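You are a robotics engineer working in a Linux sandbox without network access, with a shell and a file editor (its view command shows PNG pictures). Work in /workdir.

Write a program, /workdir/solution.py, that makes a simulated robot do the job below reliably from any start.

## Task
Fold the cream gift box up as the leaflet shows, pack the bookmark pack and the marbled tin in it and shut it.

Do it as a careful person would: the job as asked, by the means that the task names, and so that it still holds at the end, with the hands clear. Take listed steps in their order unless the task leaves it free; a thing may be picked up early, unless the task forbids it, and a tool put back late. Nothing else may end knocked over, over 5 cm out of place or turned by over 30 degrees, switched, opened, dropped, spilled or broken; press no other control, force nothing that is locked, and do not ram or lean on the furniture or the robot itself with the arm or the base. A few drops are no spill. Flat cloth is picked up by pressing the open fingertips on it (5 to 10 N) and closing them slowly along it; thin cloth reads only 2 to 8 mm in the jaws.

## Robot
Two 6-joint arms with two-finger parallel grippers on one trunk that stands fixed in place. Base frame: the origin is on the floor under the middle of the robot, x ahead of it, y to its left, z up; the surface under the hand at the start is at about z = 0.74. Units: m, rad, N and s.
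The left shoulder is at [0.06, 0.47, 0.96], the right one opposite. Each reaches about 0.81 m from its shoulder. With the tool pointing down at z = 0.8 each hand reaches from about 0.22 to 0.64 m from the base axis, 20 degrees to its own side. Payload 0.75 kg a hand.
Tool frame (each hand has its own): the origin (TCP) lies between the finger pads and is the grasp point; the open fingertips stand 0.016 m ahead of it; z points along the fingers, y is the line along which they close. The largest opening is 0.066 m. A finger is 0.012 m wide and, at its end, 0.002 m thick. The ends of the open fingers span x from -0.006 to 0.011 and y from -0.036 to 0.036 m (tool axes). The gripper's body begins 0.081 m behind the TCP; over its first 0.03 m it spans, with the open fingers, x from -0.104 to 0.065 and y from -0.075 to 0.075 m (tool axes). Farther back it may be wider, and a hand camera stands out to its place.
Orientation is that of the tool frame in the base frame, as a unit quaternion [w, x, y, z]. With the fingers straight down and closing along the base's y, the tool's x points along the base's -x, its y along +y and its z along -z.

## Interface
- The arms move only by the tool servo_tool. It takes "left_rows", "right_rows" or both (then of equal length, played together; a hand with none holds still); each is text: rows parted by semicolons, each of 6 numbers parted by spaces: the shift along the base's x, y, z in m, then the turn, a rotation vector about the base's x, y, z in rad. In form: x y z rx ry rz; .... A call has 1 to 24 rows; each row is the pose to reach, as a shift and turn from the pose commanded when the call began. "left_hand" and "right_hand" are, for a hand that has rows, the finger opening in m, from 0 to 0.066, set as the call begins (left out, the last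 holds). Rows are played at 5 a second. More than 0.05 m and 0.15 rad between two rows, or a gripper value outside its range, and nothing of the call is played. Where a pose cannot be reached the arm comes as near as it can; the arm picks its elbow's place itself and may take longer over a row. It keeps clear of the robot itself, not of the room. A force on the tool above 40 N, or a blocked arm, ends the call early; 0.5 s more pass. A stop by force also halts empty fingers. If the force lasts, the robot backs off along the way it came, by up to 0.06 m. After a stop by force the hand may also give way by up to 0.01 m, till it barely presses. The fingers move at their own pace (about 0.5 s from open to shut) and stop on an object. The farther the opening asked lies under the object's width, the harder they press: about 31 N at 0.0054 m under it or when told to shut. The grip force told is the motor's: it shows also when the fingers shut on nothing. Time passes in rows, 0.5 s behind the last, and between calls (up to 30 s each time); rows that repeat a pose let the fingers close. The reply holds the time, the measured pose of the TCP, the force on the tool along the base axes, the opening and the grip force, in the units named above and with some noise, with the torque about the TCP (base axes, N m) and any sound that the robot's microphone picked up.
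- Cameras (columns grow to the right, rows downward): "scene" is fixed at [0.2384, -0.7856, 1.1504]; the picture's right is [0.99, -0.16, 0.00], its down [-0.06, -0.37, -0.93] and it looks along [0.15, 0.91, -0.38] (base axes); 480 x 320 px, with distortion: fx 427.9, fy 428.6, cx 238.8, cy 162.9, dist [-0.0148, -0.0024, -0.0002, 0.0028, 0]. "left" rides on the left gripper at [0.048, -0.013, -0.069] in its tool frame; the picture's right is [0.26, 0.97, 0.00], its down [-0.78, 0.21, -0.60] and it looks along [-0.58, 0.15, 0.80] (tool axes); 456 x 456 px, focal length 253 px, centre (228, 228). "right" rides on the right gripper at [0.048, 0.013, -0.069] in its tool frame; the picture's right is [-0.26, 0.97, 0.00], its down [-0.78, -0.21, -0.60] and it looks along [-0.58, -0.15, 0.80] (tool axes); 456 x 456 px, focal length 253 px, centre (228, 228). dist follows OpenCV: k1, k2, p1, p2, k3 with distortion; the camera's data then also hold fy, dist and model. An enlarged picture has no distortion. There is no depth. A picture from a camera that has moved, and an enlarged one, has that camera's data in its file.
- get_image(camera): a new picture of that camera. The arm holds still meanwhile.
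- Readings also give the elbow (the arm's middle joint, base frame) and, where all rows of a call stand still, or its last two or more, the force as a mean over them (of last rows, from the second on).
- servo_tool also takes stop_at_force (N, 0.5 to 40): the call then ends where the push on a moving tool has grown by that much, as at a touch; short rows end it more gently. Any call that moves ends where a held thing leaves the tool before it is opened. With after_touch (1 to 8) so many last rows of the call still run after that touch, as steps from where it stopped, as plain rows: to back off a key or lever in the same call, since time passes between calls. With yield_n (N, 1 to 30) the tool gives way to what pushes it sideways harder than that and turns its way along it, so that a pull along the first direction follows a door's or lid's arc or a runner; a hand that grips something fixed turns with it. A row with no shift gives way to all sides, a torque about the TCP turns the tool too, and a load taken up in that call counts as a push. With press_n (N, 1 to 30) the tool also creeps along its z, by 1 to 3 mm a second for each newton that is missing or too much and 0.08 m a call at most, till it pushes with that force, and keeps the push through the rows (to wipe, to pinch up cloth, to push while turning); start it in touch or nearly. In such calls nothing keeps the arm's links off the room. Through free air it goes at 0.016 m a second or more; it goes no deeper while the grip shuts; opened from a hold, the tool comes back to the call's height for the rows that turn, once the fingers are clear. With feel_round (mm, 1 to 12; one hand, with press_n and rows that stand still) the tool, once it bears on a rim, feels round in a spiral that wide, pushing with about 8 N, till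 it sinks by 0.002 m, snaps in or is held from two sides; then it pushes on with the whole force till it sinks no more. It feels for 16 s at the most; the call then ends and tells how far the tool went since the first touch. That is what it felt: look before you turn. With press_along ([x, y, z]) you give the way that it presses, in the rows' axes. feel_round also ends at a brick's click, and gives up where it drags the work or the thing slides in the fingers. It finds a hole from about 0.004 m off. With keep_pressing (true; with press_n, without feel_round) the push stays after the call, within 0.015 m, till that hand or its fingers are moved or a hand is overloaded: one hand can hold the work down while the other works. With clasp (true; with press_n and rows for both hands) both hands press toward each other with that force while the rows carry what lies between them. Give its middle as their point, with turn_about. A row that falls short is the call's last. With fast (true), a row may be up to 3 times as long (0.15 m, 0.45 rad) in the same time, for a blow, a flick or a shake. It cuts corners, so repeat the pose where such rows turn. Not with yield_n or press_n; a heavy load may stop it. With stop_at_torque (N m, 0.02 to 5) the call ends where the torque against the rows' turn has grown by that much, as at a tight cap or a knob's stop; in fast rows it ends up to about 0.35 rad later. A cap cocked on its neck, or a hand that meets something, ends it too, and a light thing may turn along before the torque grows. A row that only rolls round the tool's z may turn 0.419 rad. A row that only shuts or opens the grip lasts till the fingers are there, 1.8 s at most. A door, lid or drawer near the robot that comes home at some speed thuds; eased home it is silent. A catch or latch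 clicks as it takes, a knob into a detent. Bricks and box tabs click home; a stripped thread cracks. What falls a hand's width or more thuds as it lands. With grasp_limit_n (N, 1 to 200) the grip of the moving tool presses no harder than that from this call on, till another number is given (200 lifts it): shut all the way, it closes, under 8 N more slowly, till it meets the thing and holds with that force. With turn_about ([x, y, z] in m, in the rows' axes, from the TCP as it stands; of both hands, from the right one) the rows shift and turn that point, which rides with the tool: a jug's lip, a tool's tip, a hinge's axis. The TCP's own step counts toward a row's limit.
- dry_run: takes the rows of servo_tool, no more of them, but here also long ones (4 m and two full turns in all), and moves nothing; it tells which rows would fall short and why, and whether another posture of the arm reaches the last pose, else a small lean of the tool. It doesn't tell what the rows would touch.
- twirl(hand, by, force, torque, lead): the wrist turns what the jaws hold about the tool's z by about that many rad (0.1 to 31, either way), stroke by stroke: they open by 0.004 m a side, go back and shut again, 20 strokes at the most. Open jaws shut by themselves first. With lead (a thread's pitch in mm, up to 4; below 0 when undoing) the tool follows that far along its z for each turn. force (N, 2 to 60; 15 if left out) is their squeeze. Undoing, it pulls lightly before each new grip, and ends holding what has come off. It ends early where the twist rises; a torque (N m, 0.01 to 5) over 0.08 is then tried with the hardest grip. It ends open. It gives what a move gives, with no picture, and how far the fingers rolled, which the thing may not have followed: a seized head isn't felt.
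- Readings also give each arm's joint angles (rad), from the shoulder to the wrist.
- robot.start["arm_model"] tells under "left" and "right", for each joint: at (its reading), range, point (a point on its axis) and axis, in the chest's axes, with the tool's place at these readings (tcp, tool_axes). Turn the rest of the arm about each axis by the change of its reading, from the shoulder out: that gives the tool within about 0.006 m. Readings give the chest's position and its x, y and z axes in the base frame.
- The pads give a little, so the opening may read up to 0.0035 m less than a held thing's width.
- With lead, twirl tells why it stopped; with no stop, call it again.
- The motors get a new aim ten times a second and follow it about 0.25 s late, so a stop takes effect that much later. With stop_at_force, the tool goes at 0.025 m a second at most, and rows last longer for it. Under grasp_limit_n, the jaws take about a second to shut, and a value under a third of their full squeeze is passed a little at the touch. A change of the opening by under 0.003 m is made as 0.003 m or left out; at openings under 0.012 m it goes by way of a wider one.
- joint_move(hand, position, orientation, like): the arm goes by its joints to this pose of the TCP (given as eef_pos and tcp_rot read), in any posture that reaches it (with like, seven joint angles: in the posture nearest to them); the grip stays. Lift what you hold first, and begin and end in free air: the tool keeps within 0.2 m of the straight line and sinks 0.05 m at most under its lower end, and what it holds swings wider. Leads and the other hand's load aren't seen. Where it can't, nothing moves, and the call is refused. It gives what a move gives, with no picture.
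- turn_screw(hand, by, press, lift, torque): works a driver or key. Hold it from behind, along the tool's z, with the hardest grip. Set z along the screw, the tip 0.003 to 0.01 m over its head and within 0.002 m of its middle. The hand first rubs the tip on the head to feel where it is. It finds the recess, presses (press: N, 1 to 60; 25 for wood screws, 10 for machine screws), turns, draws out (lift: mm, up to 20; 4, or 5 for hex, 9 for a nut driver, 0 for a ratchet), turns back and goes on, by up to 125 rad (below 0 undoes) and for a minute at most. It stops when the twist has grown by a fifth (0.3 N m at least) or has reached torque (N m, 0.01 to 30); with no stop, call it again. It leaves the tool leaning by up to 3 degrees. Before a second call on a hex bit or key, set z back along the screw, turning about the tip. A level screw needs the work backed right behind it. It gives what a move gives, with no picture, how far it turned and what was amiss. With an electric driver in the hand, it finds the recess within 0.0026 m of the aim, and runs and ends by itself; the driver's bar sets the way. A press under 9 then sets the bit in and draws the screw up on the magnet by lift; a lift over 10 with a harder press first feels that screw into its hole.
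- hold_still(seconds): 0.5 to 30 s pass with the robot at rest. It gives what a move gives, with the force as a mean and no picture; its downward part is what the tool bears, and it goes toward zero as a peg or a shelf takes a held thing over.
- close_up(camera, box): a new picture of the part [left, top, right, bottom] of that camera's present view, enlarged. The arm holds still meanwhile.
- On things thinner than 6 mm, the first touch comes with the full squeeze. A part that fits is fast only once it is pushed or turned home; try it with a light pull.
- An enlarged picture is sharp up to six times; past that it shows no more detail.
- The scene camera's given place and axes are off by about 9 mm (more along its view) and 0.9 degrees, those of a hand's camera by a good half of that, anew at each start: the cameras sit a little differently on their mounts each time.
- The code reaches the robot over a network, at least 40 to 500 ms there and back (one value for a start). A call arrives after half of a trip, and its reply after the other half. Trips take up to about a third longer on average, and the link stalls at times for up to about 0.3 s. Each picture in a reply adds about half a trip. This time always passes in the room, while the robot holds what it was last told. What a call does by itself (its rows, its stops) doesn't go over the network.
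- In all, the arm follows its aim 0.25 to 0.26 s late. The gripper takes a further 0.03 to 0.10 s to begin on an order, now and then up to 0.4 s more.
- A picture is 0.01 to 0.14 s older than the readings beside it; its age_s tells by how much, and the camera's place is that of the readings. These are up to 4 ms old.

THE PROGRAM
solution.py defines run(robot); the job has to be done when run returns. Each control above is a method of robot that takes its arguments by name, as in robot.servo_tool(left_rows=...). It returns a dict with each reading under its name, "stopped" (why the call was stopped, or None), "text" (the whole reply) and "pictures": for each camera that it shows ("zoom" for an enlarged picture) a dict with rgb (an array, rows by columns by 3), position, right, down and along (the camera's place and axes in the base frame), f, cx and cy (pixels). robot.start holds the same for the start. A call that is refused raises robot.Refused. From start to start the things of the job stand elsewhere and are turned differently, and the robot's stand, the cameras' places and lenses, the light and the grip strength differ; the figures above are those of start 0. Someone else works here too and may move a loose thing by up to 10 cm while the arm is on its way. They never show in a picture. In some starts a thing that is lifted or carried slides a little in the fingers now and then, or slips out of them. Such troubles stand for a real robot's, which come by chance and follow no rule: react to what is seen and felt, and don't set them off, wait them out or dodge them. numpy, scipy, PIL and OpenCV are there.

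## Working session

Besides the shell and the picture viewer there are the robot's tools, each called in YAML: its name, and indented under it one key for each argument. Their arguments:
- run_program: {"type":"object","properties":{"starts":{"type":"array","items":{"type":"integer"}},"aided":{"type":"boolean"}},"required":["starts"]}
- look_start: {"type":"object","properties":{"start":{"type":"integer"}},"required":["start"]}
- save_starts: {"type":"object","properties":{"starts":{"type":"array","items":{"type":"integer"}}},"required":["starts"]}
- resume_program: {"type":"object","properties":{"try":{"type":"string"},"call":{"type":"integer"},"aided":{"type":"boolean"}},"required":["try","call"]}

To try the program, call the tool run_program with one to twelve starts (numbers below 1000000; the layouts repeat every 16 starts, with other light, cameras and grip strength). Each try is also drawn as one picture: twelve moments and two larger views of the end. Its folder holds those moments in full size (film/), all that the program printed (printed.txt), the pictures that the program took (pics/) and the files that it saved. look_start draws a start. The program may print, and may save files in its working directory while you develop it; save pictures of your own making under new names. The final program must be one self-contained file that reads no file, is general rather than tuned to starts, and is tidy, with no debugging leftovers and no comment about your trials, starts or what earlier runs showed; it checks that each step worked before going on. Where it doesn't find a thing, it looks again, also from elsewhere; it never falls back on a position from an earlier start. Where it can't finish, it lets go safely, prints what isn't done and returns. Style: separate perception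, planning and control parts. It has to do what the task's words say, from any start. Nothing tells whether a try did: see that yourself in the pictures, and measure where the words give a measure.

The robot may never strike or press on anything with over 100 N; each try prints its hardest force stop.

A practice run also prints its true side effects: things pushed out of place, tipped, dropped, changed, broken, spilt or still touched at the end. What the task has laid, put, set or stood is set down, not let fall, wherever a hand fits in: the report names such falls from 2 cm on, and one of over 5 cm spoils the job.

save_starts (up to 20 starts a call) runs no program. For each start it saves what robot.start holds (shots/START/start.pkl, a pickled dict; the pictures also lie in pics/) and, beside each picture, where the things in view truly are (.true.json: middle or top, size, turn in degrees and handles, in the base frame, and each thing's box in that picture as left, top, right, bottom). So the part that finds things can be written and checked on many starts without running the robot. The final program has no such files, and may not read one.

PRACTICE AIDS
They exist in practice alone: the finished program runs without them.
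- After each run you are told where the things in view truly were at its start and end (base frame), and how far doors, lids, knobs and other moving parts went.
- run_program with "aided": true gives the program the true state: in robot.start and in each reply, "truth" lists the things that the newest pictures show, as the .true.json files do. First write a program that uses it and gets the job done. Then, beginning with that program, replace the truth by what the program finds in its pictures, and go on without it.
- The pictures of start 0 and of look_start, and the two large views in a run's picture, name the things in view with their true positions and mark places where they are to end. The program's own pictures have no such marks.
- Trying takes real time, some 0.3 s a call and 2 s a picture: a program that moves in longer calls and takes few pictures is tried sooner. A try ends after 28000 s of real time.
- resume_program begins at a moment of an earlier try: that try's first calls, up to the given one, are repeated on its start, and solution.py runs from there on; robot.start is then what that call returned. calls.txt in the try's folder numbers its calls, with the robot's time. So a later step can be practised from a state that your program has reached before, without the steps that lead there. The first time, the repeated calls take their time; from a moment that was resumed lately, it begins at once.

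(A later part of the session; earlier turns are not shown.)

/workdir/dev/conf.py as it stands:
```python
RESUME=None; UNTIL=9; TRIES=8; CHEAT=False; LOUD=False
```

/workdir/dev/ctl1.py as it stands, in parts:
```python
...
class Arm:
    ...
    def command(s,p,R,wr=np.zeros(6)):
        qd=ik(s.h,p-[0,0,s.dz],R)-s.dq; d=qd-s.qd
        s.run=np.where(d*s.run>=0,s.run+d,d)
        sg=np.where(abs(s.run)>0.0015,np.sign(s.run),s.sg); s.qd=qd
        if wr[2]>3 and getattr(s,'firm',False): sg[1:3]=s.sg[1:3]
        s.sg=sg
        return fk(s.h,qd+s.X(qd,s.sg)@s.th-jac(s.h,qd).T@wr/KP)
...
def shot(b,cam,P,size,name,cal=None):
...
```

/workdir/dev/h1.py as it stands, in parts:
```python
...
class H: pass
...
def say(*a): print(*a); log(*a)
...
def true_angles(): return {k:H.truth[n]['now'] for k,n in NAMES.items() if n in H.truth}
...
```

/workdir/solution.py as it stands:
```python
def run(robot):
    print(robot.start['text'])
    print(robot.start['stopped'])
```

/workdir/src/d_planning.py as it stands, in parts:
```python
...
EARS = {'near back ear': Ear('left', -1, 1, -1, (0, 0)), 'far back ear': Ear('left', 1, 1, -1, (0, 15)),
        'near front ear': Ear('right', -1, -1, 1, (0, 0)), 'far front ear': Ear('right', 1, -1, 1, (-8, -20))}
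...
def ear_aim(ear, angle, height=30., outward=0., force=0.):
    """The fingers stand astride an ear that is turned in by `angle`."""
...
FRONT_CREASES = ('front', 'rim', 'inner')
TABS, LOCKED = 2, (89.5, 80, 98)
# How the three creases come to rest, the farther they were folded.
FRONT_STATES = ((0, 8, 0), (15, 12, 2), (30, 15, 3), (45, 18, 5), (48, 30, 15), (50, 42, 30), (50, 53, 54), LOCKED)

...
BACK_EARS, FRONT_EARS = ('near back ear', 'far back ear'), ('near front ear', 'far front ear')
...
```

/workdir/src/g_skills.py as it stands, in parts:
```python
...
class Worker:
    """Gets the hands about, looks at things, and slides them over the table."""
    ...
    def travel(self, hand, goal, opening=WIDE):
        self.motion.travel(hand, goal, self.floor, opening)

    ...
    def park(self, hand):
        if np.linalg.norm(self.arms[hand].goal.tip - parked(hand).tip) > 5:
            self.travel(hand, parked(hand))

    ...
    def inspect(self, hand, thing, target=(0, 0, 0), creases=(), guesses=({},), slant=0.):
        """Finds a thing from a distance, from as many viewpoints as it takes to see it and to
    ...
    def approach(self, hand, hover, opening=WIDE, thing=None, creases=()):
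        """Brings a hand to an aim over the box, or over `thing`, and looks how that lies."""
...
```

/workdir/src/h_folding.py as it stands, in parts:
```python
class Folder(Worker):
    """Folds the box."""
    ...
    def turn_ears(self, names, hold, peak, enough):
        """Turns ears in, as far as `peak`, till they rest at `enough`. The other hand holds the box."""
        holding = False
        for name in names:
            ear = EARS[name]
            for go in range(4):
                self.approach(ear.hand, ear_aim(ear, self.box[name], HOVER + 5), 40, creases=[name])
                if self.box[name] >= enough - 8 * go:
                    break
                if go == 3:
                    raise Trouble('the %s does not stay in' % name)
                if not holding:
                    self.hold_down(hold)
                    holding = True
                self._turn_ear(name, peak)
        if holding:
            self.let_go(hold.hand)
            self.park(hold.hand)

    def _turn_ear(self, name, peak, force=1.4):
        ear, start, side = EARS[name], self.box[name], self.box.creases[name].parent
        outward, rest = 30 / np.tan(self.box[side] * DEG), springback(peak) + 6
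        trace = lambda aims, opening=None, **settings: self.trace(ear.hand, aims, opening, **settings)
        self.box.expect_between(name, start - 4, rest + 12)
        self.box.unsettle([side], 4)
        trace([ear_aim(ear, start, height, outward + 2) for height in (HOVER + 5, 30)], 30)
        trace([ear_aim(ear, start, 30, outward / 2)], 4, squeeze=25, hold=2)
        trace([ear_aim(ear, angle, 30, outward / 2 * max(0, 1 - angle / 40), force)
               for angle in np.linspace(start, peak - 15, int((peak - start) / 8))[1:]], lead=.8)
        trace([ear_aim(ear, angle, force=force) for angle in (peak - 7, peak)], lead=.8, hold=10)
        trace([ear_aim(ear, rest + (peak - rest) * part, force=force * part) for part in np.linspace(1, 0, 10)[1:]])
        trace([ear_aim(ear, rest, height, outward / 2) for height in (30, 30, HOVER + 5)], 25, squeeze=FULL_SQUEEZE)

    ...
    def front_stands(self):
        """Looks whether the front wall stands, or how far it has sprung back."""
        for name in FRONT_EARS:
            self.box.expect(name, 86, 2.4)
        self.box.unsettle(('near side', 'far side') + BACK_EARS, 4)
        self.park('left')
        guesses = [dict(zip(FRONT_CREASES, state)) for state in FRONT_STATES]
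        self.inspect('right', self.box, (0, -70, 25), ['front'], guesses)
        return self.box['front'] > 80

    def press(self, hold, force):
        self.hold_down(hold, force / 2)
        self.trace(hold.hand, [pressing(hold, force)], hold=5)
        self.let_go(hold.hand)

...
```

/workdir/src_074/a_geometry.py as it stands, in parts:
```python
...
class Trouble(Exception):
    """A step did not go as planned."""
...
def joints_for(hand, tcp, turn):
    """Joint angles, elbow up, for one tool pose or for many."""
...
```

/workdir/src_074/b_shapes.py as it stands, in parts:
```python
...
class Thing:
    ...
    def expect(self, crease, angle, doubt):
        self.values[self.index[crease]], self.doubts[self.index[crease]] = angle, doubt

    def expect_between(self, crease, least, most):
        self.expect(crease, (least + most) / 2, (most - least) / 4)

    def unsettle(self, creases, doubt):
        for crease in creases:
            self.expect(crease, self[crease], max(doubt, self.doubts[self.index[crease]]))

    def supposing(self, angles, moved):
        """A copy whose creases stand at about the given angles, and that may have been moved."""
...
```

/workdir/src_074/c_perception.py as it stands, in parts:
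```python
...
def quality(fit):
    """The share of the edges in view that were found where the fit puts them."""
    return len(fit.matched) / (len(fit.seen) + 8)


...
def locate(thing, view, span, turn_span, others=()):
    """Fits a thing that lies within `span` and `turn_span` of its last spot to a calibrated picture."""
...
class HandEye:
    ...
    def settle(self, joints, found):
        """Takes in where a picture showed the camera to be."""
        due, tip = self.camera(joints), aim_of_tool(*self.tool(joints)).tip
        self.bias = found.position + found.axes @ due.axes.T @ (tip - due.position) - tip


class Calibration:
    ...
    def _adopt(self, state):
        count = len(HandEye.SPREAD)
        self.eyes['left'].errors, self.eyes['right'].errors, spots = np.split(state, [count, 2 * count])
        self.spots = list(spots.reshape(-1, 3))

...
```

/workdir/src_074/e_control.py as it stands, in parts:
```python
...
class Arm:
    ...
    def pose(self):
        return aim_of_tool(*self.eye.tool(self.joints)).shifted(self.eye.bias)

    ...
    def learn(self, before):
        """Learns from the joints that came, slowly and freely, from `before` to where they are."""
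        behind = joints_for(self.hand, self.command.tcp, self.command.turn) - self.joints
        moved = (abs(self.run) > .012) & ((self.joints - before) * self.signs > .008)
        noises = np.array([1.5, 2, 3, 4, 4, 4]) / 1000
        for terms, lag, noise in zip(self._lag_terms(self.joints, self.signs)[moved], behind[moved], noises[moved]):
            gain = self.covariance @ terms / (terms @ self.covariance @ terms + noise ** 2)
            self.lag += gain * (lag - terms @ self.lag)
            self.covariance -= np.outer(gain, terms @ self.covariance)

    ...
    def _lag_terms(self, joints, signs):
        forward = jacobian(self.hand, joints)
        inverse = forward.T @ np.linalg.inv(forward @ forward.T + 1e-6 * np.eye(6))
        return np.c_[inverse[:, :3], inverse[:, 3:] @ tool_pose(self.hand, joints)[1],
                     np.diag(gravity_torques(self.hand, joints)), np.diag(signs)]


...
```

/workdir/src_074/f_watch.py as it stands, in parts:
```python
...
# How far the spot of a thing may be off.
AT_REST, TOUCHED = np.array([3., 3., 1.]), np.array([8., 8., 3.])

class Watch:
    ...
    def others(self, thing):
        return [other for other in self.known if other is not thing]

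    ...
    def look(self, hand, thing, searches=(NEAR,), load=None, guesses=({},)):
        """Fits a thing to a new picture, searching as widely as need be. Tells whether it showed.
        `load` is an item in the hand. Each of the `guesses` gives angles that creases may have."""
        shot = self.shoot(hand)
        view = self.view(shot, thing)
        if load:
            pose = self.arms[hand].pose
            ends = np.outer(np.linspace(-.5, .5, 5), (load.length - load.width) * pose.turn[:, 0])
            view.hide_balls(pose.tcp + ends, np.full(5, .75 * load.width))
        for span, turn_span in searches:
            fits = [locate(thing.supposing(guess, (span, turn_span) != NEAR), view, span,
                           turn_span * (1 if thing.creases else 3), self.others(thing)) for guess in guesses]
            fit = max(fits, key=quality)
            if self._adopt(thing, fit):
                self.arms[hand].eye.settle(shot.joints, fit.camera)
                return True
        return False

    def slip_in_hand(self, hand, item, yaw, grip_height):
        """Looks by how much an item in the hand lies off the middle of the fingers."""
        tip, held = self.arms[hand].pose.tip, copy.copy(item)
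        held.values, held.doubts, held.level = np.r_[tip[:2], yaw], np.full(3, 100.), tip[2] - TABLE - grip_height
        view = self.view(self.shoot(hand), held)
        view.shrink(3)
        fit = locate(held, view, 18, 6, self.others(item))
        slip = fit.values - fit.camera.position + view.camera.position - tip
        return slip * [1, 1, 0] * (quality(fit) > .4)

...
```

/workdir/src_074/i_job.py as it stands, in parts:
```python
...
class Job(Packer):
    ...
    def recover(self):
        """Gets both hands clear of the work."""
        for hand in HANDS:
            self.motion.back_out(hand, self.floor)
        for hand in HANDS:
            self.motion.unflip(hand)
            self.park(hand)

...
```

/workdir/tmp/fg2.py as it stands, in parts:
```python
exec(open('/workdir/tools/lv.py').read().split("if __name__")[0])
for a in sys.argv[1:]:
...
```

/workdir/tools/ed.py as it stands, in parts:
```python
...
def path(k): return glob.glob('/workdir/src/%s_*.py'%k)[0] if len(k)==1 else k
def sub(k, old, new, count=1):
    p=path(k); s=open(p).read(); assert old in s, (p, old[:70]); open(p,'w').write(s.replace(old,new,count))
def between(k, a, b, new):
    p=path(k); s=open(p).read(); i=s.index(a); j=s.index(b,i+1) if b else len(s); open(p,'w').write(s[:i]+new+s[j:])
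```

```bash
cd /workdir; sed -n 93,125p src/d_planning.py; python3 - <<'E'
import sys; sys.path.insert(0,'/workdir/tools')
from ed import *
sub('e','''        """Learns from the joints that came, slowly and freely, from `before` to where they are."""
        behind = joints_for(self.hand, self.command.tcp, self.command.turn) - self.joints
        moved = (abs(self.run) > .012) & ((self.joints - before) * self.signs > .008)
        noises = np.array([1.5, 2, 3, 4, 4, 4]) / 1000
        for terms, lag, noise in zip(self._lag_terms(self.joints, self.signs)[moved], behind[moved], noises[moved]):
''','''        """Learns from where the joints have come to rest in free air. Those that have hardly
        moved since `before` tell less, as their friction may act either way."""
        if np.linalg.norm(self.pose.tip - self.goal.tip) > 7:
            self.covariance[:6, :6] += 4 * DRIFT
        behind = joints_for(self.hand, self.command.tcp, self.command.turn) - self.joints
        moved = (abs(self.run) > .012) & ((self.joints - before) * self.signs > .008)
        noises = np.array([1.5, 2, 3, 4, 4, 4]) / 1000 + 2 * abs(self.lag[12:]) * ~moved
        for terms, lag, noise in zip(self._lag_terms(self.joints, self.signs), behind, noises):
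''')
sub('f','''AT_REST, TOUCHED = np.array([3., 3., 1.]), np.array([8., 8., 3.])''','''AT_REST, TOUCHED, DRAGGED = np.array([(3., 3., 1.), (8., 8., 3.), (30., 30., 10.)])''')
between('f','''        for span, turn_span in searches:
            fits = [''','''    def slip_in_hand''','''        fits = []
        for span, turn_span in searches:
            fits += [locate(thing.supposing(guess, (span, turn_span) != NEAR), view, span,
                            turn_span * (1 if thing.creases else 3), self.others(thing)) for guess in guesses]
            fit = max(fits, key=quality)
            if quality(fit) >= thing.least_quality and span > thing.doubts[0]:
                break
        if not self._adopt(thing, fit):
            return False
        self.arms[hand].eye.settle(shot.joints, fit.camera)
        return True

''')
sub('i','''        """Gets both hands clear of the work."""
''','''        """Gets both hands clear of the work, which may have gone along with them."""
        self.box.doubts[:3] = DRAGGED
''')
sub('h','''                self.approach(ear.hand, ear_aim(ear, self.box[name], HOVER + 5), 40, creases=[name])
''','''                self._approach_ear(name)
''')
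sub('h','''            ear = EARS[name]
            for go in range(4):
''','''            for go in range(4):
''')
sub('h','''    def _turn_ear(self''','''    def _approach_ear(self, name):
        """The table's edge can pass for an ear that still stands out, so an ear that seems not
        to have stayed in is looked at from elsewhere too."""
        ear, expected = EARS[name], self.box[name]
        hover = ear_aim(ear, expected, HOVER + 5)
        self.approach(ear.hand, hover, 40, creases=[name])
        if self.box[name] < expected - 25:
            self.box.expect_between(name, -15, 100)
            self.inspect(ear.hand, self.box, hover.tip * [.7, .7, 0], [name], slant=24)
            self.travel(ear.hand, hover.at(self.box.spot), 40)

    def _turn_ear(self''')
between('h','''        """Looks whether the front wall stands, or how''','''    def press(self''','''        """Looks whether the front wall stands. How far it is folded over, if it has sprung back,
        shows only at a slant."""
        for name in FRONT_EARS:
            self.box.expect(name, 86, 2.4)
        for name in ('near side', 'far side'):
            self.box.expect(name, 85, 4)
        self.box.unsettle(BACK_EARS, 4)
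        self.park('left')
        guesses = [dict(zip(FRONT_CREASES, state)) for state in FRONT_STATES]
        for slant in (0, 48):
            self.inspect('right', self.box, (0, -70, 25), ['front'], guesses, slant)
            if not 20 < self.box['front'] <= 80:
                break
        return self.box['front'] > 80

''')
sub('d','''FRONT_STATES = ((0, 8, 0), (15, 12, 2), (30, 15, 3), (45, 18, 5), (48, 30, 15), (50, 42, 30), (50, 53, 54), LOCKED)''','''FRONT_STATES = ((0, 8, 0), (15, 12, 2), (30, 15, 3), (45, 18, 5), (48, 30, 10), (48, 43, 10), (50, 42, 30),
                (50, 53, 54), LOCKED)''')
E
grep -n "doubts\[:3\]\|doubts\[0\]\|doubts\[:\]" src/*.py
```

```text
FRONT_CREASES = ('front', 'rim', 'inner')
TABS, LOCKED = 2, (89.5, 80, 98)
# How the three creases come to rest, the farther they were folded.
FRONT_STATES = ((0, 8, 0), (15, 12, 2), (30, 15, 3), (45, 18, 5), (48, 30, 15), (50, 42, 30), (50, 53, 54), LOCKED)

# (y, z) and push of the shut fingertips as they get under the inner wall's edge and lift it.
SCOOP = (((-180, 2), (0, 0)), ((-168, 2), (0, 0)), ((-162.5, 2), (2, -1.5)), ((-161, 6), (4, 1)),
         ((-158.5, 13), (4, 1)), ((-155.5, 22), (4, 1)), ((-151.5, 31), (4, 1)))
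# The way of the leading finger as it raises the front wall, folds the inner wall over the rim,
# and takes it down inside. The fingers open little by little, since they outrun the arm.
Fold = namedtuple('Fold', 'front rim inner along off lean opening push')
FOLD_OVER = ([Fold(front, 14 + front / 15, 10, 32, 3.4, 40, 0, (2, 0)) for front in (28, 36, 44)],
             [Fold(52, 17.5, 10, 32, 3.4, 40, 13, (1.5, 0))],
             [Fold(60, 18, 10, 32, 3.4, 40, 24, (1.5, 0))],
             [Fold(68, 18.5, 10, 32, 3.4, 40, 34, (1.5, 0))],
             [Fold(78, 19, 10, 32, 3.4, 40, 44, (1.5, 0)), Fold(88, 20, 10, 32, 3.4, 40, 44, (1.5, 0))],
             [Fold(88, 30, 14, 32, 3.4, 34, 44, (1.5, -1)), Fold(88, 42, 14, 32, 3.4, 31.6, 44, (1.5, -1))],
             [Fold(86, 56, 17, 32, 3, 27, 44, (1, -3)), Fold(84, 70, 20, 33, 2.5, 22, 44, (0, -4))])
FOLD_DOWN = (Fold(85, 82, 22, 33, 2, 12, 44, (0, -4)), Fold(86, 90, 30, 33, 1.4, 0, 39, (0, -4)),
             Fold(89, 92, 58, 33, 1.4, -3, 27, (0, -3)))


def fold_aim(pose, front=0., rim=0., inner=0.):
    """The aim for a pose, where the creases already rest at the given angles."""
    pose = pose._replace(front=max(front, pose.front))
    if rim + inner > pose.rim + pose.inner:
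        pose = pose._replace(rim=rim, inner=inner, lean=min(pose.lean, np.interp(rim + inner, (30, 90), (40, 22))))
    return midline_aim(strip_contact(*pose[:5]), -pose.lean, pose.opening / 2, pose.push)


def wall_aim(front, force=0.):
    """The trailing finger pushes the front wall from outside, and the leading one stays above it."""
src/b_shapes.py:138:        other.doubts[:3] += 100 * moved
src/f_watch.py:59:        self.box.doubts[:3] = .01
src/f_watch.py:61:        self.box.doubts[:3] = AT_REST
src/f_watch.py:71:        item.level, item.doubts[:] = 0., 100
src/f_watch.py:93:            if quality(fit) >= thing.least_quality and span > thing.doubts[0]:
src/g_skills.py:30:        thing.doubts[:3] = np.maximum(thing.doubts[:3], TOUCHED)
src/g_skills.py:138:        thing.doubts[:3] = TOUCHED
src/i_job.py:39:            if item.doubts[0] >= TOUCHED[0]:
src/i_job.py:118:        self.box.doubts[:3] = DRAGGED
```

```bash
cd /workdir; cat > dev/inject.py <<'E'
# fault injection (dev only)
H.start=int(os.getcwd().split('start')[-1]); H.count=None; H.injected=False; H.earinj=False
_roll=Folder.roll_front
def roll(self):
    say('ROLL',H.calls,[round(self.box[k]) for k in FRONT_CREASES],[round(true_angles()[k]) for k in FRONT_CREASES])
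    if not H.injected: H.count=0
    _roll(self)
Folder.roll_front=roll
_trace=Worker.trace
def trace(self,*a,**k):
    if H.count is not None:
        H.count+=1
        if H.count==[5,9,10,14,15,16][H.start%6]:
            H.count=None; H.injected=True; raise Trouble('INJECTED')
    return _trace(self,*a,**k)
Worker.trace=trace
_appr=Worker.approach
def appr(self,hand,hover,opening=WIDE,thing=None,creases=()):
    name=list(EARS)[H.start%4]; before=self.box[name]
    _appr(self,hand,hover,opening,thing,creases)
    if list(creases)==[name] and before>25 and not H.earinj:
        H.earinj=True; say('EAR INJECTED',name,H.calls); self.box.expect(name,-4,2)
Worker.approach=appr
E
echo "RESUME=None; UNTIL=13; TRIES=8; CHEAT=False; LOUD=False" > dev/conf.py; cat tools/build.sh; cat dev/h1.py dev/inject.py > dev/h2.py; tools/build.sh dev/h2.py; python3 -c "import solution"
```

```text
#!/bin/bash
# usage: tools/build.sh [dev files...]  (none = final program)
cd /workdir; cat src/[a-z]_*.py "$@" > solution.py; python3 -m py_compile solution.py
Traceback (most recent call last):
  File "<string>", line 1, in <module>
    import solution
  File "/workdir/solution.py", line 2417, in <module>
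    H.start=int(os.getcwd().split('start')[-1]); H.count=None; H.injected=False; H.earinj=False
            ~~~^^^^^^^^^^^^^^^^^^^^^^^^^^^^^^^^
ValueError: invalid literal for int() with base 10: '/workdir'
```

run_program:
  starts: [96,97,98,99,100,101,102,103,104,105,106,107]
  aided: true

```text
start 96: the program ran to its end; ended at 1216 s after 548 calls; force stops 0; side effects: none; picture: runs/077_start96/film.png
truly, at the start (base frame, m): cream gift box middle [0.37, 0.105, 0.741], turned -176.0 degrees; bookmark pack middle [0.539, -0.246, 0.749], turned 161.0 degrees; cream gift box inside top [0.37, 0.104, 0.743], turned -176.0 degrees; marbled tin middle [0.386, -0.243, 0.75], turned 3.0 degrees; cream gift box lid flap middle [0.388, -0.15, 0.741], turned to 0.0 degrees (shut 90.0, open 0.0); cream gift box right side middle [0.255, 0.097, 0.741], turned to 0.0 degrees (shut 90.0, open 0.0); cream gift box front wall middle [0.364, 0.195, 0.741], turned to -0.0 degrees (shut 90.0, open 0.0); cream gift box lid middle [0.383, -0.07, 0.741], turned to -0.0 degrees (shut 90.0, open 0.0); cream gift box back wall middle [0.377, 0.015, 0.741], turned to -0.0 degrees (shut 90.0, open 0.0); cream gift box wall top middle [0.362, 0.222, 0.741], turned to -0.0 degrees (shut 90.0, open 0.0); cream gift box left lid wing middle [0.487, -0.065, 0.741], turned to 0.0 degrees (shut 90.0, open 0.0); cream gift box right front ear middle [0.249, 0.189, 0.741], turned to -0.0 degrees (shut 90.0, open 0.0); cream gift box right back ear middle [0.262, 0.008, 0.741], turned to 0.0 degrees (shut 90.0, open 0.0); cream gift box inner wall middle [0.36, 0.248, 0.741], turned to 0.0 degrees (shut 90.0, open 0.0); cream gift box left side middle [0.485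, 0.113, 0.741], turned to 0.0 degrees (shut 90.0, open 0.0); cream gift box right lid wing middle [0.279, -0.08, 0.741], turned to 0.0 degrees (shut 90.0, open 0.0)
truly, at the end (base frame, m): cream gift box middle [0.377, 0.024, 0.741], turned -8.0 degrees; bookmark pack middle [0.345, 0.029, 0.752], turned 172.0 degrees; cream gift box inside top [0.377, 0.026, 0.743], turned -8.0 degrees; cream gift box left back ear middle [0.321, 0.096, 0.765], turned to 89.5 degrees (shut 90.0, open 0.0); cream gift box back wall middle [0.386, 0.091, 0.765], turned to 87.3 degrees (shut 90.0, open 0.0); cream gift box wall top middle [0.368, -0.039, 0.789], turned to 83.3 degrees (shut 90.0, open 0.0); cream gift box right back ear middle [0.45, 0.078, 0.765], turned to 89.5 degrees (shut 90.0, open 0.0); cream gift box lid middle [0.378, 0.031, 0.789], turned to 92.2 degrees (shut 90.0, open 0.0); cream gift box left lid wing middle [0.292, 0.04, 0.771], turned to 91.6 degrees (shut 90.0, open 0.0); cream gift box front wall middle [0.367, -0.042, 0.765], turned to 89.4 degrees (shut 90.0, open 0.0); cream gift box inner wall middle [0.368, -0.035, 0.766], turned to 95.8 degrees (shut 90.0, open 0.0); cream gift box left side middle [0.286, 0.037, 0.765], turned to 89.1 degrees (shut 90.0, open 0.0); cream gift box lid flap middle [0.369, -0.031, 0.77], turned to 87.3 degrees (shut 90.0, open 0.0); cream gift box left front ear middle [0.306, -0.03, 0.765], turned to 89.6 degrees (shut 90.0, open 0.0); cream gift box right lid wing middle [0.462, 0.016, 0.772], turned to 95.1 degrees (shut 90.0, open 0.0); cream gift box right side middle [0.468, 0.011, 0.765], turned to 89.1 degrees (shut 90.0, open 0.0)
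truly, parts that move: cream gift box lid flap turns from 90 (shut) to 0 (open) degrees: 0 at the start, 0 to 110.4 on the way, 87.3 at the end; cream gift box right side turns from 90 (shut) to 0 (open) degrees: 0 at the start, 0 to 143.9 on the way, 89.1 at the end; cream gift box front wall turns from 90 (shut) to 0 (open) degrees: -0 at the start, -0.2 to 90.6 on the way, 89.4 at the end; cream gift box lid turns from 90 (shut) to 0 (open) degrees: -0 at the start, -0.6 to 92.2 on the way, 92.2 at the end; cream gift box back wall turns from 90 (shut) to 0 (open) degrees: -0 at the start, -9.7 to 90.6 on the way, 87.3 at the end; cream gift box wall top turns from 90 (shut) to 0 (open) degrees: -0 at the start, -0.2 to 98.4 on the way, 83.3 at the end; cream gift box left lid wing turns from 90 (shut) to 0 (open) degrees: 0 at the start, 0 to 162 on the way, 91.6 at the end; cream gift box right front ear turns from 90 (shut) to 0 (open) degrees: -0 at the start, -21.7 to 149.5 on the way, 89.6 at the end
0 things @0-47 t97 [ 366.7  104.6 -175.3] 
1 room @47-47 t97 [ 366.7  104.6 -175.3] 
2 ready @47-114 t249 [392.3 126.6  -2.7] 
3 up @114-204 t423 [399.3 127.2  -2.8] ns=86 nbe=-14 fs=84 ffe=-8 fbe=-8
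4 wall @204-225 t460 [385.9 143.5  -3.4] ri=7 ns=86 nfe=-14 nbe=-14 fs=84 ffe=-8 fbe=-8
EAR INJECTED near back ear 242
5 in @225-263 t550 [388.1 144.7  -3.7] ri=7 ns=83 nbe=91 fs=84 ffe=-8 fbe=90
6 in @263-305 t647 [380.4   3.9  -6.6] ri=8 ns=86 nfe=86 nbe=90 fs=84 ffe=84 fbe=89
ROLL 308 [5, 9, 0] [1, 8, -1]
Trouble: INJECTED @319
ROLL 332 [19, 13, 2] [21, 12, 1]
7 wall @305-367 t831 [379.8  46.   -6.2] fr=90 ri=79 in=100 ns=89 nfe=90 nbe=90 fs=89 ffe=90 fbe=89
8 up @367-457 t1024 [374.8  25.2  -6.9] fr=90 ri=79 in=100 fl=60 ns=89 nbe=90 nw=96 fs=89 fbe=89 fw=96
9 wall @457-473 t1060 [375.3  24.8  -6.7] fr=90 ri=79 in=100 fl=57 ns=89 nfe=90 nbe=90 nw=92 fs=89 ffe=90 fbe=89
10 pack @473-495 t1102 [373.9  26.5  -6.7] fr=90 ri=79 in=100 ba=38 fl=57 ns=89 nfe=90 nbe=90 nw=92 ffe=90 fbe=89
11 tin @495-515 t1140 [374.   25.5  -6.6] fr=90 ri=79 in=100 ba=38 fl=57 nfe=90 nw=92 fs=89 ffe=90 fbe=89 fw=96
12 box @515-546 t1204 [372.8  26.6  -7.5] fr=89 ri=83 in=96 ba=87 li=92 fl=87 ns=89 nfe=90 nbe=90 nw=92 ffe=90 fbe=90

start 97: the program ran to its end; ended at 1150 s after 642 calls; force stops 1, the hardest at 40 N; side effects: none; picture: runs/077_start97/film.png
truly, at the start (base frame, m): cream gift box middle [0.377, 0.007, 0.741], turned -35.0 degrees; bookmark pack middle [0.484, -0.275, 0.749], turned 56.0 degrees; cream gift box inside top [0.378, 0.009, 0.743], turned -35.0 degrees; marbled tin middle [0.303, -0.23, 0.75], turned -14.0 degrees; cream gift box left side middle [0.283, 0.074, 0.741], turned to 0.0 degrees (shut 90.0, open 0.0); cream gift box left front ear middle [0.23, -0.002, 0.741], turned to -0.0 degrees (shut 90.0, open 0.0); cream gift box front wall middle [0.325, -0.067, 0.741], turned to -0.0 degrees (shut 90.0, open 0.0);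 cream gift box left back ear middle [0.335, 0.147, 0.741], turned to 0.0 degrees (shut 90.0, open 0.0); cream gift box wall top middle [0.309, -0.089, 0.741], turned to -0.0 degrees (shut 90.0, open 0.0); cream gift box back wall middle [0.429, 0.081, 0.741], turned to -0.0 degrees (shut 90.0, open 0.0); cream gift box inner wall middle [0.294, -0.11, 0.741], turned to 0.0 degrees (shut 90.0, open 0.0); cream gift box left lid wing middle [0.395, 0.213, 0.741], turned to 0.0 degrees (shut 90.0, open 0.0); cream gift box right front ear middle [0.418, -0.135, 0.741], turned to -0.0 degrees (shut 90.0, open 0.0); cream gift box right side middle [0.471, -0.059, 0.741], turned to 0.0 degrees (shut 90.0, open 0.0); cream gift box lid middle [0.478, 0.15, 0.741], turned to -0.0 degrees (shut 90.0, open 0.0); cream gift box right back ear middle [0.523, 0.014, 0.741], turned to 0.0 degrees (shut 90.0, open 0.0)
truly, at the end (base frame, m): cream gift box middle [0.384, 0.027, 0.741], turned -4.0 degrees; bookmark pack middle [0.35, 0.031, 0.752], turned 176.0 degrees; cream gift box inside top [0.384, 0.029, 0.743], turned -4.0 degrees; cream gift box left back ear middle [0.323, 0.095, 0.765], turned to 89.8 degrees (shut 90.0, open 0.0); cream gift box back wall middle [0.389, 0.094, 0.765], turned to 87.6 degrees (shut 90.0, open 0.0); cream gift box wall top middle [0.379, -0.036, 0.789], turned to 84.4 degrees (shut 90.0, open 0.0); cream gift box right back ear middle [0.453, 0.085, 0.765], turned to 89.6 degrees (shut 90.0, open 0.0); cream gift box lid middle [0.384, 0.034, 0.785], turned to 95.5 degrees (shut 90.0, open 0.0); cream gift box front wall middle [0.378, -0.04, 0.765], turned to 89.4 degrees (shut 90.0, open 0.0); cream gift box left lid wing middle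 [0.297, 0.039, 0.768], turned to 88.9 degrees (shut 90.0, open 0.0); cream gift box inner wall middle [0.379, -0.033, 0.766], turned to 94.7 degrees (shut 90.0, open 0.0); cream gift box left side middle [0.292, 0.034, 0.765], turned to 89.7 degrees (shut 90.0, open 0.0); cream gift box lid flap middle [0.379, -0.028, 0.763], turned to 84.1 degrees (shut 90.0, open 0.0); cream gift box right lid wing middle [0.469, 0.026, 0.768], turned to 94.8 degrees (shut 90.0, open 0.0); cream gift box right side middle [0.475, 0.02, 0.765], turned to 89.7 degrees (shut 90.0, open 0.0)
truly, parts that move: cream gift box left side turns from 90 (shut) to 0 (open) degrees: 0 at the start, 0 to 140.5 on the way, 89.7 at the end; cream gift box left front ear turns from 90 (shut) to 0 (open) degrees: -0 at the start, -12.8 to 154.1 on the way, 89.6 at the end; cream gift box front wall turns from 90 (shut) to 0 (open) degrees: -0 at the start, -0.2 to 90.9 on the way, 89.4 at the end; cream gift box left back ear turns from 90 (shut) to 0 (open) degrees: 0 at the start, -12.8 to 162.3 on the way, 89.8 at the end; cream gift box wall top turns from 90 (shut) to 0 (open) degrees: -0 at the start, -0.1 to 97.9 on the way, 84.4 at the end; cream gift box back wall turns from 90 (shut) to 0 (open) degrees: -0 at the start, -8.3 to 90.5 on the way, 87.6 at the end; cream gift box inner wall turns from 90 (shut) to 0 (open) degrees: 0 at the start, -1.4 to 109.9 on the way, 94.7 at the end; cream gift box left lid wing turns from 90 (shut) to 0 (open) degrees: 0 at the start, 0 to 160 on the way, 88.9 at the end
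0 things @0-47 t73 [373.8   2.7 -35.9] 
1 room @47-47 t73 [373.8   2.7 -35.9] 
2 ready @47-84 t139 [391.2 133.2  -2.4] 
STOP 91 row 5 (left hand):  40 N (the readings are from after the stop); 
Trouble: stopped in row 5 (left hand): the force on the tool passed its limit at 40 N (the readings are from after the stop); the commanded pose is now the measured one @91
3 up @84-177 t271 [377.7 144.   -3.6] ns=81 fs=85 ffe=-13 fbe=-13
4 wall @177-189 t289 [375.3 146.7  -3.8] ri=7 ns=81 fs=85 ffe=-13 fbe=-13
EAR INJECTED far back ear 218
5 in @189-226 t357 [374.6 149.2  -3.2] ri=7 ns=82 nbe=90 fs=86 ffe=-13 fbe=87
6 in @226-267 t429 [390.5  -0.4  -3.6] ri=7 ns=82 nfe=85 nbe=90 fs=86 ffe=85 fbe=87
ROLL 270 [1, 8, 0] [0, 7, -1]
Trouble: INJECTED @285
ROLL 298 [83, 80, 98] [49, 15, 3]
Trouble: the tabs have not clicked home @335
ROLL 356 [50, 42, 30] [46, 16, 3]
Trouble: the front wall is not between the fingers @374
ROLL 390 [35, 15, 2] [38, 12, 0]
7 wall @267-435 t822 [391.5  45.3  -3.4] fr=90 ri=79 in=100 ns=89 nfe=90 nbe=88 fs=89 ffe=90 fbe=86
8 up @435-538 t985 [378.3  24.7  -3.8] fr=90 ri=79 in=100 fl=52 ns=89 nbe=88 nw=94 fs=89 fbe=86 fw=96
9 wall @538-554 t1012 [381.2  25.1  -3.6] fr=90 ri=79 in=100 ba=34 fl=51 ns=89 nbe=89 nw=89 fs=89 ffe=90 fbe=87
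10 pack @554-576 t1044 [383.   25.9  -3.3] fr=90 ri=79 in=100 ba=34 fl=51 ns=89 nbe=89 nw=89 ffe=90 fbe=87 fw=96
11 tin @576-601 t1074 [382.7  26.3  -3.2] fr=90 ri=79 in=100 ba=34 fl=51 ns=89 nbe=89 nw=89 fs=89 ffe=90 fbe=87
12 box @601-640 t1140 [381.9  26.4  -4.5] fr=89 ri=84 in=95 ba=88 li=96 fl=84 ns=90 nw=89 fs=90 ffe=90 fbe=90 fw=95

start 98: the program ran to its end; ended at 1454 s after 699 calls; force stops 7, the hardest at 50 N; side effects: none; picture: runs/077_start98/film.png
truly, at the start (base frame, m): cream gift box middle [0.523, 0.286, 0.741], turned -48.0 degrees; bookmark pack middle [0.488, 0.033, 0.749], turned 137.0 degrees; cream gift box inside top [0.524, 0.287, 0.743], turned -48.0 degrees; marbled tin middle [0.349, 0.045, 0.75], turned -93.0 degrees; cream gift box left front ear middle [0.377, 0.309, 0.741], turned to -0.0 degrees (shut 90.0, open 0.0); cream gift box left side middle [0.445, 0.371, 0.741], turned to 0.0 degrees (shut 90.0, open 0.0); cream gift box left back ear middle [0.512, 0.431, 0.741], turned to 0.0 degrees (shut 90.0, open 0.0); cream gift box front wall middle [0.456, 0.225, 0.741], turned to -0.0 degrees (shut 90.0, open 0.0); cream gift box wall top middle [0.436, 0.207, 0.741], turned to -0.0 degrees (shut 90.0, open 0.0); cream gift box inner wall middle [0.416, 0.189, 0.741], turned to 0.0 degrees (shut 90.0, open 0.0); cream gift box back wall middle [0.589, 0.346, 0.741], turned to -0.0 degrees (shut 90.0, open 0.0); cream gift box left lid wing middle [0.585, 0.483, 0.741], turned to 0.0 degrees (shut 90.0, open 0.0); cream gift box right front ear middle [0.531, 0.138, 0.741], turned to -0.0 degrees (shut 90.0, open 0.0); cream gift box lid middle [0.653, 0.403, 0.741], turned to -0.0 degrees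 (shut 90.0, open 0.0); cream gift box right side middle [0.6, 0.2, 0.741], turned to 0.0 degrees (shut 90.0, open 0.0); cream gift box right back ear middle [0.666, 0.261, 0.741], turned to 0.0 degrees (shut 90.0, open 0.0)
truly, at the end (base frame, m): cream gift box middle [0.4, 0.049, 0.742], turned -4.0 degrees; bookmark pack middle [0.413, -0.29, 0.749], turned 96.0 degrees; cream gift box inside top [0.4, 0.051, 0.743], turned -4.0 degrees; marbled tin middle [0.332, -0.361, 0.75], turned -82.0 degrees; cream gift box lid flap middle [0.419, 0.305, 0.742], turned to 0.2 degrees (shut 90.0, open 0.0); cream gift box lid middle [0.413, 0.224, 0.742], turned to 0.0 degrees (shut 90.0, open 0.0); cream gift box left back ear middle [0.338, 0.121, 0.767], turned to 82.1 degrees (shut 90.0, open 0.0); cream gift box back wall middle [0.407, 0.139, 0.742], turned to -0.2 degrees (shut 90.0, open 0.0); cream gift box inner wall middle [0.394, -0.044, 0.801], turned to 2.0 degrees (shut 90.0, open 0.0); cream gift box right back ear middle [0.47, 0.109, 0.766], turned to 86.7 degrees (shut 90.0, open 0.0); cream gift box right lid wing middle [0.517, 0.22, 0.742], turned to 0.4 degrees (shut 90.0, open 0.0); cream gift box wall top middle [0.393, -0.051, 0.776], turned to 64.0 degrees (shut 90.0, open 0.0); cream gift box left side middle [0.307, 0.056, 0.765], turned to 85.9 degrees (shut 90.0, open 0.0); cream gift box front wall middle [0.394, -0.035, 0.757], turned to 41.1 degrees (shut 90.0, open 0.0); cream gift box left front ear middle [0.332, -0.011, 0.767], turned to 86.0 degrees (shut 90.0, open 0.0); cream gift box right front ear middle [0.458, -0.021, 0.766], turned to 84.7 degrees (shut 90.0, open 0.0)
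truly, parts that move: cream gift box left front ear turns from 90 (shut) to 0 (open) degrees: -0 at the start, -27.7 to 154.7 on the way, 86 at the end; cream gift box left side turns from 90 (shut) to 0 (open) degrees: 0 at the start, -0.2 to 146.1 on the way, 85.9 at the end; cream gift box left back ear turns from 90 (shut) to 0 (open) degrees: 0 at the start, -27.7 to 163.7 on the way, 82.1 at the end; cream gift box front wall turns from 90 (shut) to 0 (open) degrees: -0 at the start, -1.1 to 90.7 on the way, 41.1 at the end; cream gift box wall top turns from 90 (shut) to 0 (open) degrees: -0 at the start, -0.1 to 112.2 on the way, 64 at the end; cream gift box inner wall turns from 90 (shut) to 0 (open) degrees: 0 at the start, -1.4 to 14.9 on the way, 2 at the end; cream gift box back wall turns from 90 (shut) to 0 (open) degrees: -0 at the start, -0.5 to 0.2 on the way, -0.2 at the end; cream gift box left lid wing turns from 90 (shut) to 0 (open) degrees: 0 at the start, 0 to 0.4 on the way, 0.4 at the end
-3.9] 
3 up @125-215 t366 [389.2 131.2  -4.4] ns=85 nfe=-12 nbe=-12 fs=88 ffe=-23 fbe=-23
4 wall @215-227 t385 [385.6 138.   -4.8] ri=8 ns=85 nfe=-12 nbe=-12 fs=88 ffe=-23 fbe=-23
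5 in @227-263 t461 [387.1 139.5  -4.9] ri=8 ns=85 nbe=91 fs=89 ffe=-23 fbe=90
EAR INJECTED near front ear 289
6 in @263-311 t548 [390.1  -4.4  -7.4] ri=8 ns=85 nfe=86 nbe=91 fs=89 ffe=79 fbe=89
ROLL 314 [0, 8, 0] [0, 8, -1]
Trouble: INJECTED @330
ROLL 346 [43, 40, 8] [45, 42, 2]
STOP 369 row 2 (right hand):  47 N (the readings are from after the stop); 
Trouble: stopped in row 2 (right hand): the force on the tool passed its limit at 47 N (the readings are from after the stop); the commanded pose is now the measured one @369
ROLL 396 [49, 42, 8] [48, 46, 1]
STOP 421 row 2 (right hand):  49 N (the readings are from after the stop); 
Trouble: stopped in row 2 (right hand): the force on the tool passed its limit at 49 N (the readings are from after the stop); the commanded pose is now the measured one @421
ROLL 457 [50, 41, 29] [45, 46, 1]
STOP 481 row 2 (right hand):  40 N (the readings are from after the stop); 
Trouble: stopped in row 2 (right hand): the force on the tool passed its limit at 40 N (the readings are from after the stop); the commanded pose is now the measured one @481
ROLL 508 [53, 44, 10] [48, 55, 2]
STOP 533 row 2 (right hand):  50 N (the readings are from after the stop); 
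Trouble: stopped in row 2 (right hand): the force on the tool passed its limit at 50 N (the readings are from after the stop); the commanded pose is now the measured one @533
ROLL 560 [53, 43, 10] [49, 55, 2]
STOP 585 row 2 (right hand):  49 N (the readings are from after the stop); 
Trouble: stopped in row 2 (right hand): the force on the tool passed its limit at 49 N (the readings are from after the stop); the commanded pose is now the measured one @585
ROLL 612 [53, 44, 10] [49, 55, 2]
STOP 636 row 2 (right hand):  40 N (the readings are from after the stop); 
Trouble: stopped in row 2 (right hand): the force on the tool passed its limit at 40 N (the readings are from after the stop); the commanded pose is now the measured one @636
ROLL 663 [53, 44, 10] [49, 56, 2]
STOP 689 row 6 (right hand):  44 N (the readings are from after the stop); 
Trouble: stopped in row 6 (right hand): the force on the tool passed its limit at 44 N (the readings are from after the stop); the commanded pose is now the measured one @689
FAILED 7 lock the front wall @ 699  fr=41 ri=64 in=2 ns=86 nfe=86 nbe=82 fbe=87

start 99: the program ran to its end; ended at 1518 s after 732 calls; force stops 3, the hardest at 52 N; side effects: none; picture: runs/077_start99/film.png
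truly, at the start (base frame, m): cream gift box middle [0.452, 0.147, 0.741], turned -165.0 degrees; bookmark pack middle [0.258, -0.233, 0.749], turned -144.0 degrees; cream gift box inside top [0.453, 0.146, 0.743], turned -165.0 degrees; marbled tin middle [0.582, -0.269, 0.75], turned -146.0 degrees; cream gift box right side middle [0.341, 0.117, 0.741], turned to 0.0 degrees (shut 90.0, open 0.0); cream gift box right back ear middle [0.365, 0.03, 0.741], turned to 0.0 degrees (shut 90.0, open 0.0); cream gift box back wall middle [0.476, 0.06, 0.741], turned to -0.0 degrees (shut 90.0, open 0.0); cream gift box right front ear middle [0.317, 0.206, 0.741], turned to -0.0 degrees (shut 90.0, open 0.0); cream gift box front wall middle [0.428, 0.234, 0.741], turned to -0.0 degrees (shut 90.0, open 0.0); cream gift box wall top middle [0.421, 0.26, 0.741], turned to -0.0 degrees (shut 90.0, open 0.0); cream gift box right lid wing middle [0.399, -0.052, 0.741], turned to 0.0 degrees (shut 90.0, open 0.0); cream gift box lid middle [0.499, -0.022, 0.741], turned to -0.0 degrees (shut 90.0, open 0.0); cream gift box left side middle [0.563, 0.178, 0.741], turned to 0.0 degrees (shut 90.0, open 0.0); cream gift box inner wall middle [0.414, 0.286, 0.741], turned to 0.0 degrees (shut 90.0, open 0.0); cream gift box left back ear middle [0.587, 0.091, 0.741], turned to 0.0 degrees (shut 90.0, open 0.0); cream gift box left front ear middle [0.539, 0.267, 0.741], turned to -0.0 degrees (shut 90.0, open 0.0)
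truly, at the end (base frame, m): cream gift box middle [0.4, 0.09, 0.741], turned -7.0 degrees; bookmark pack middle [0.404, -0.287, 0.749], turned -92.0 degrees; cream gift box inside top [0.4, 0.092, 0.743], turned -7.0 degrees; marbled tin middle [0.582, -0.269, 0.75], turned -146.0 degrees; cream gift box left lid wing middle [0.318, 0.28, 0.742], turned to 0.2 degrees (shut 90.0, open 0.0); cream gift box left back ear middle [0.339, 0.163, 0.769], turned to 86.0 degrees (shut 90.0, open 0.0); cream gift box lid middle [0.421, 0.264, 0.742], turned to 0.0 degrees (shut 90.0, open 0.0); cream gift box back wall middle [0.411, 0.18, 0.741], turned to -0.0 degrees (shut 90.0, open 0.0); cream gift box lid flap middle [0.431, 0.344, 0.742], turned to 0.2 degrees (shut 90.0, open 0.0); cream gift box left side middle [0.305, 0.102, 0.765], turned to 81.2 degrees (shut 90.0, open 0.0); cream gift box right back ear middle [0.475, 0.145, 0.768], turned to 87.8 degrees (shut 90.0, open 0.0); cream gift box right lid wing middle [0.526, 0.254, 0.742], turned to 0.5 degrees (shut 90.0, open 0.0); cream gift box left front ear middle [0.326, 0.033, 0.769], turned to 84.6 degrees (shut 90.0, open 0.0); cream gift box inner wall middle [0.388, -0.002, 0.806], turned to 3.2 degrees (shut 90.0, open 0.0); cream gift box right side middle [0.493, 0.078, 0.765], turned to 83.6 degrees (shut 90.0, open 0.0); cream gift box wall top middle [0.388, -0.006, 0.78], turned to 48.1 degrees (shut 90.0, open 0.0)
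truly, parts that move: cream gift box right side turns from 90 (shut) to 0 (open) degrees: 0 at the start, 0 to 142.4 on the way, 83.6 at the end; cream gift box right back ear turns from 90 (shut) to 0 (open) degrees: 0 at the start, -17.6 to 158.6 on the way, 87.8 at the end; cream gift box back wall turns from 90 (shut) to 0 (open) degrees: -0 at the start, -0.9 to 4 on the way, -0 at the end; cream gift box right front ear turns from 90 (shut) to 0 (open) degrees: -0 at the start, -17.6 to 148.8 on the way, 83 at the end; cream gift box front wall turns from 90 (shut) to 0 (open) degrees: -0 at the start, -0.5 to 91.2 on the way, 48.9 at the end; cream gift box wall top turns from 90 (shut) to 0 (open) degrees: -0 at the start, -0.2 to 113.8 on the way, 48.1 at the end; cream gift box right lid wing turns from 90 (shut) to 0 (open) degrees: 0 at the start, 0 to 0.6 on the way, 0.5 at the end; cream gift box lid turns from 90 (shut) to 0 (open) degrees: -0 at the start, -0.3 to 0.8 on the way, 0 at the end
0 things @0-48 t81 [ 455.2  144.3 -165. ] 
1 room @48-57 t103 [ 455.2  144.3 -165. ] 
2 ready @57-142 t248 [396.7 125.6   0.6] 
3 up @142-264 t438 [387.4 144.5   3. ] ns=80 fs=83 ffe=-6 fbe=-6
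4 wall @264-276 t456 [383.2 154.2   2.7] ri=6 ns=80 fs=83 ffe=-6 fbe=-6
5 in @276-319 t542 [383.3 156.    2.7] ri=6 ns=81 nbe=91 fs=83 ffe=-6 fbe=89
EAR INJECTED far front ear 367
6 in @319-375 t638 [386.7 -10.3   3. ] ri=7 ns=81 nfe=84 nbe=90 fs=84 ffe=83 fbe=88
ROLL 378 [1, 8, 0] [0, 7, -1]
Trouble: INJECTED @398
ROLL 414 [47, 46, 12] [47, 50, 3]
STOP 438 row 8 (right hand):  46 N (the readings are from after the stop); 
Trouble: stopped in row 8 (right hand): the force on the tool passed its limit at 46 N (the readings are from after the stop); the commanded pose is now the measured one @438
ROLL 454 [39, 44, 31] [37, 64, 3]
Trouble: the tabs have not clicked home @486
ROLL 496 [47, 42, 30] [47, 40, 1]
Trouble: the tabs have not clicked home @528
ROLL 549 [49, 42, 30] [44, 38, 1]
Trouble: the tabs have not clicked home @583
ROLL 593 [48, 42, 30] [47, 37, 1]
Trouble: the tabs have not clicked home @625
ROLL 646 [49, 28, 7] [44, 38, 1]
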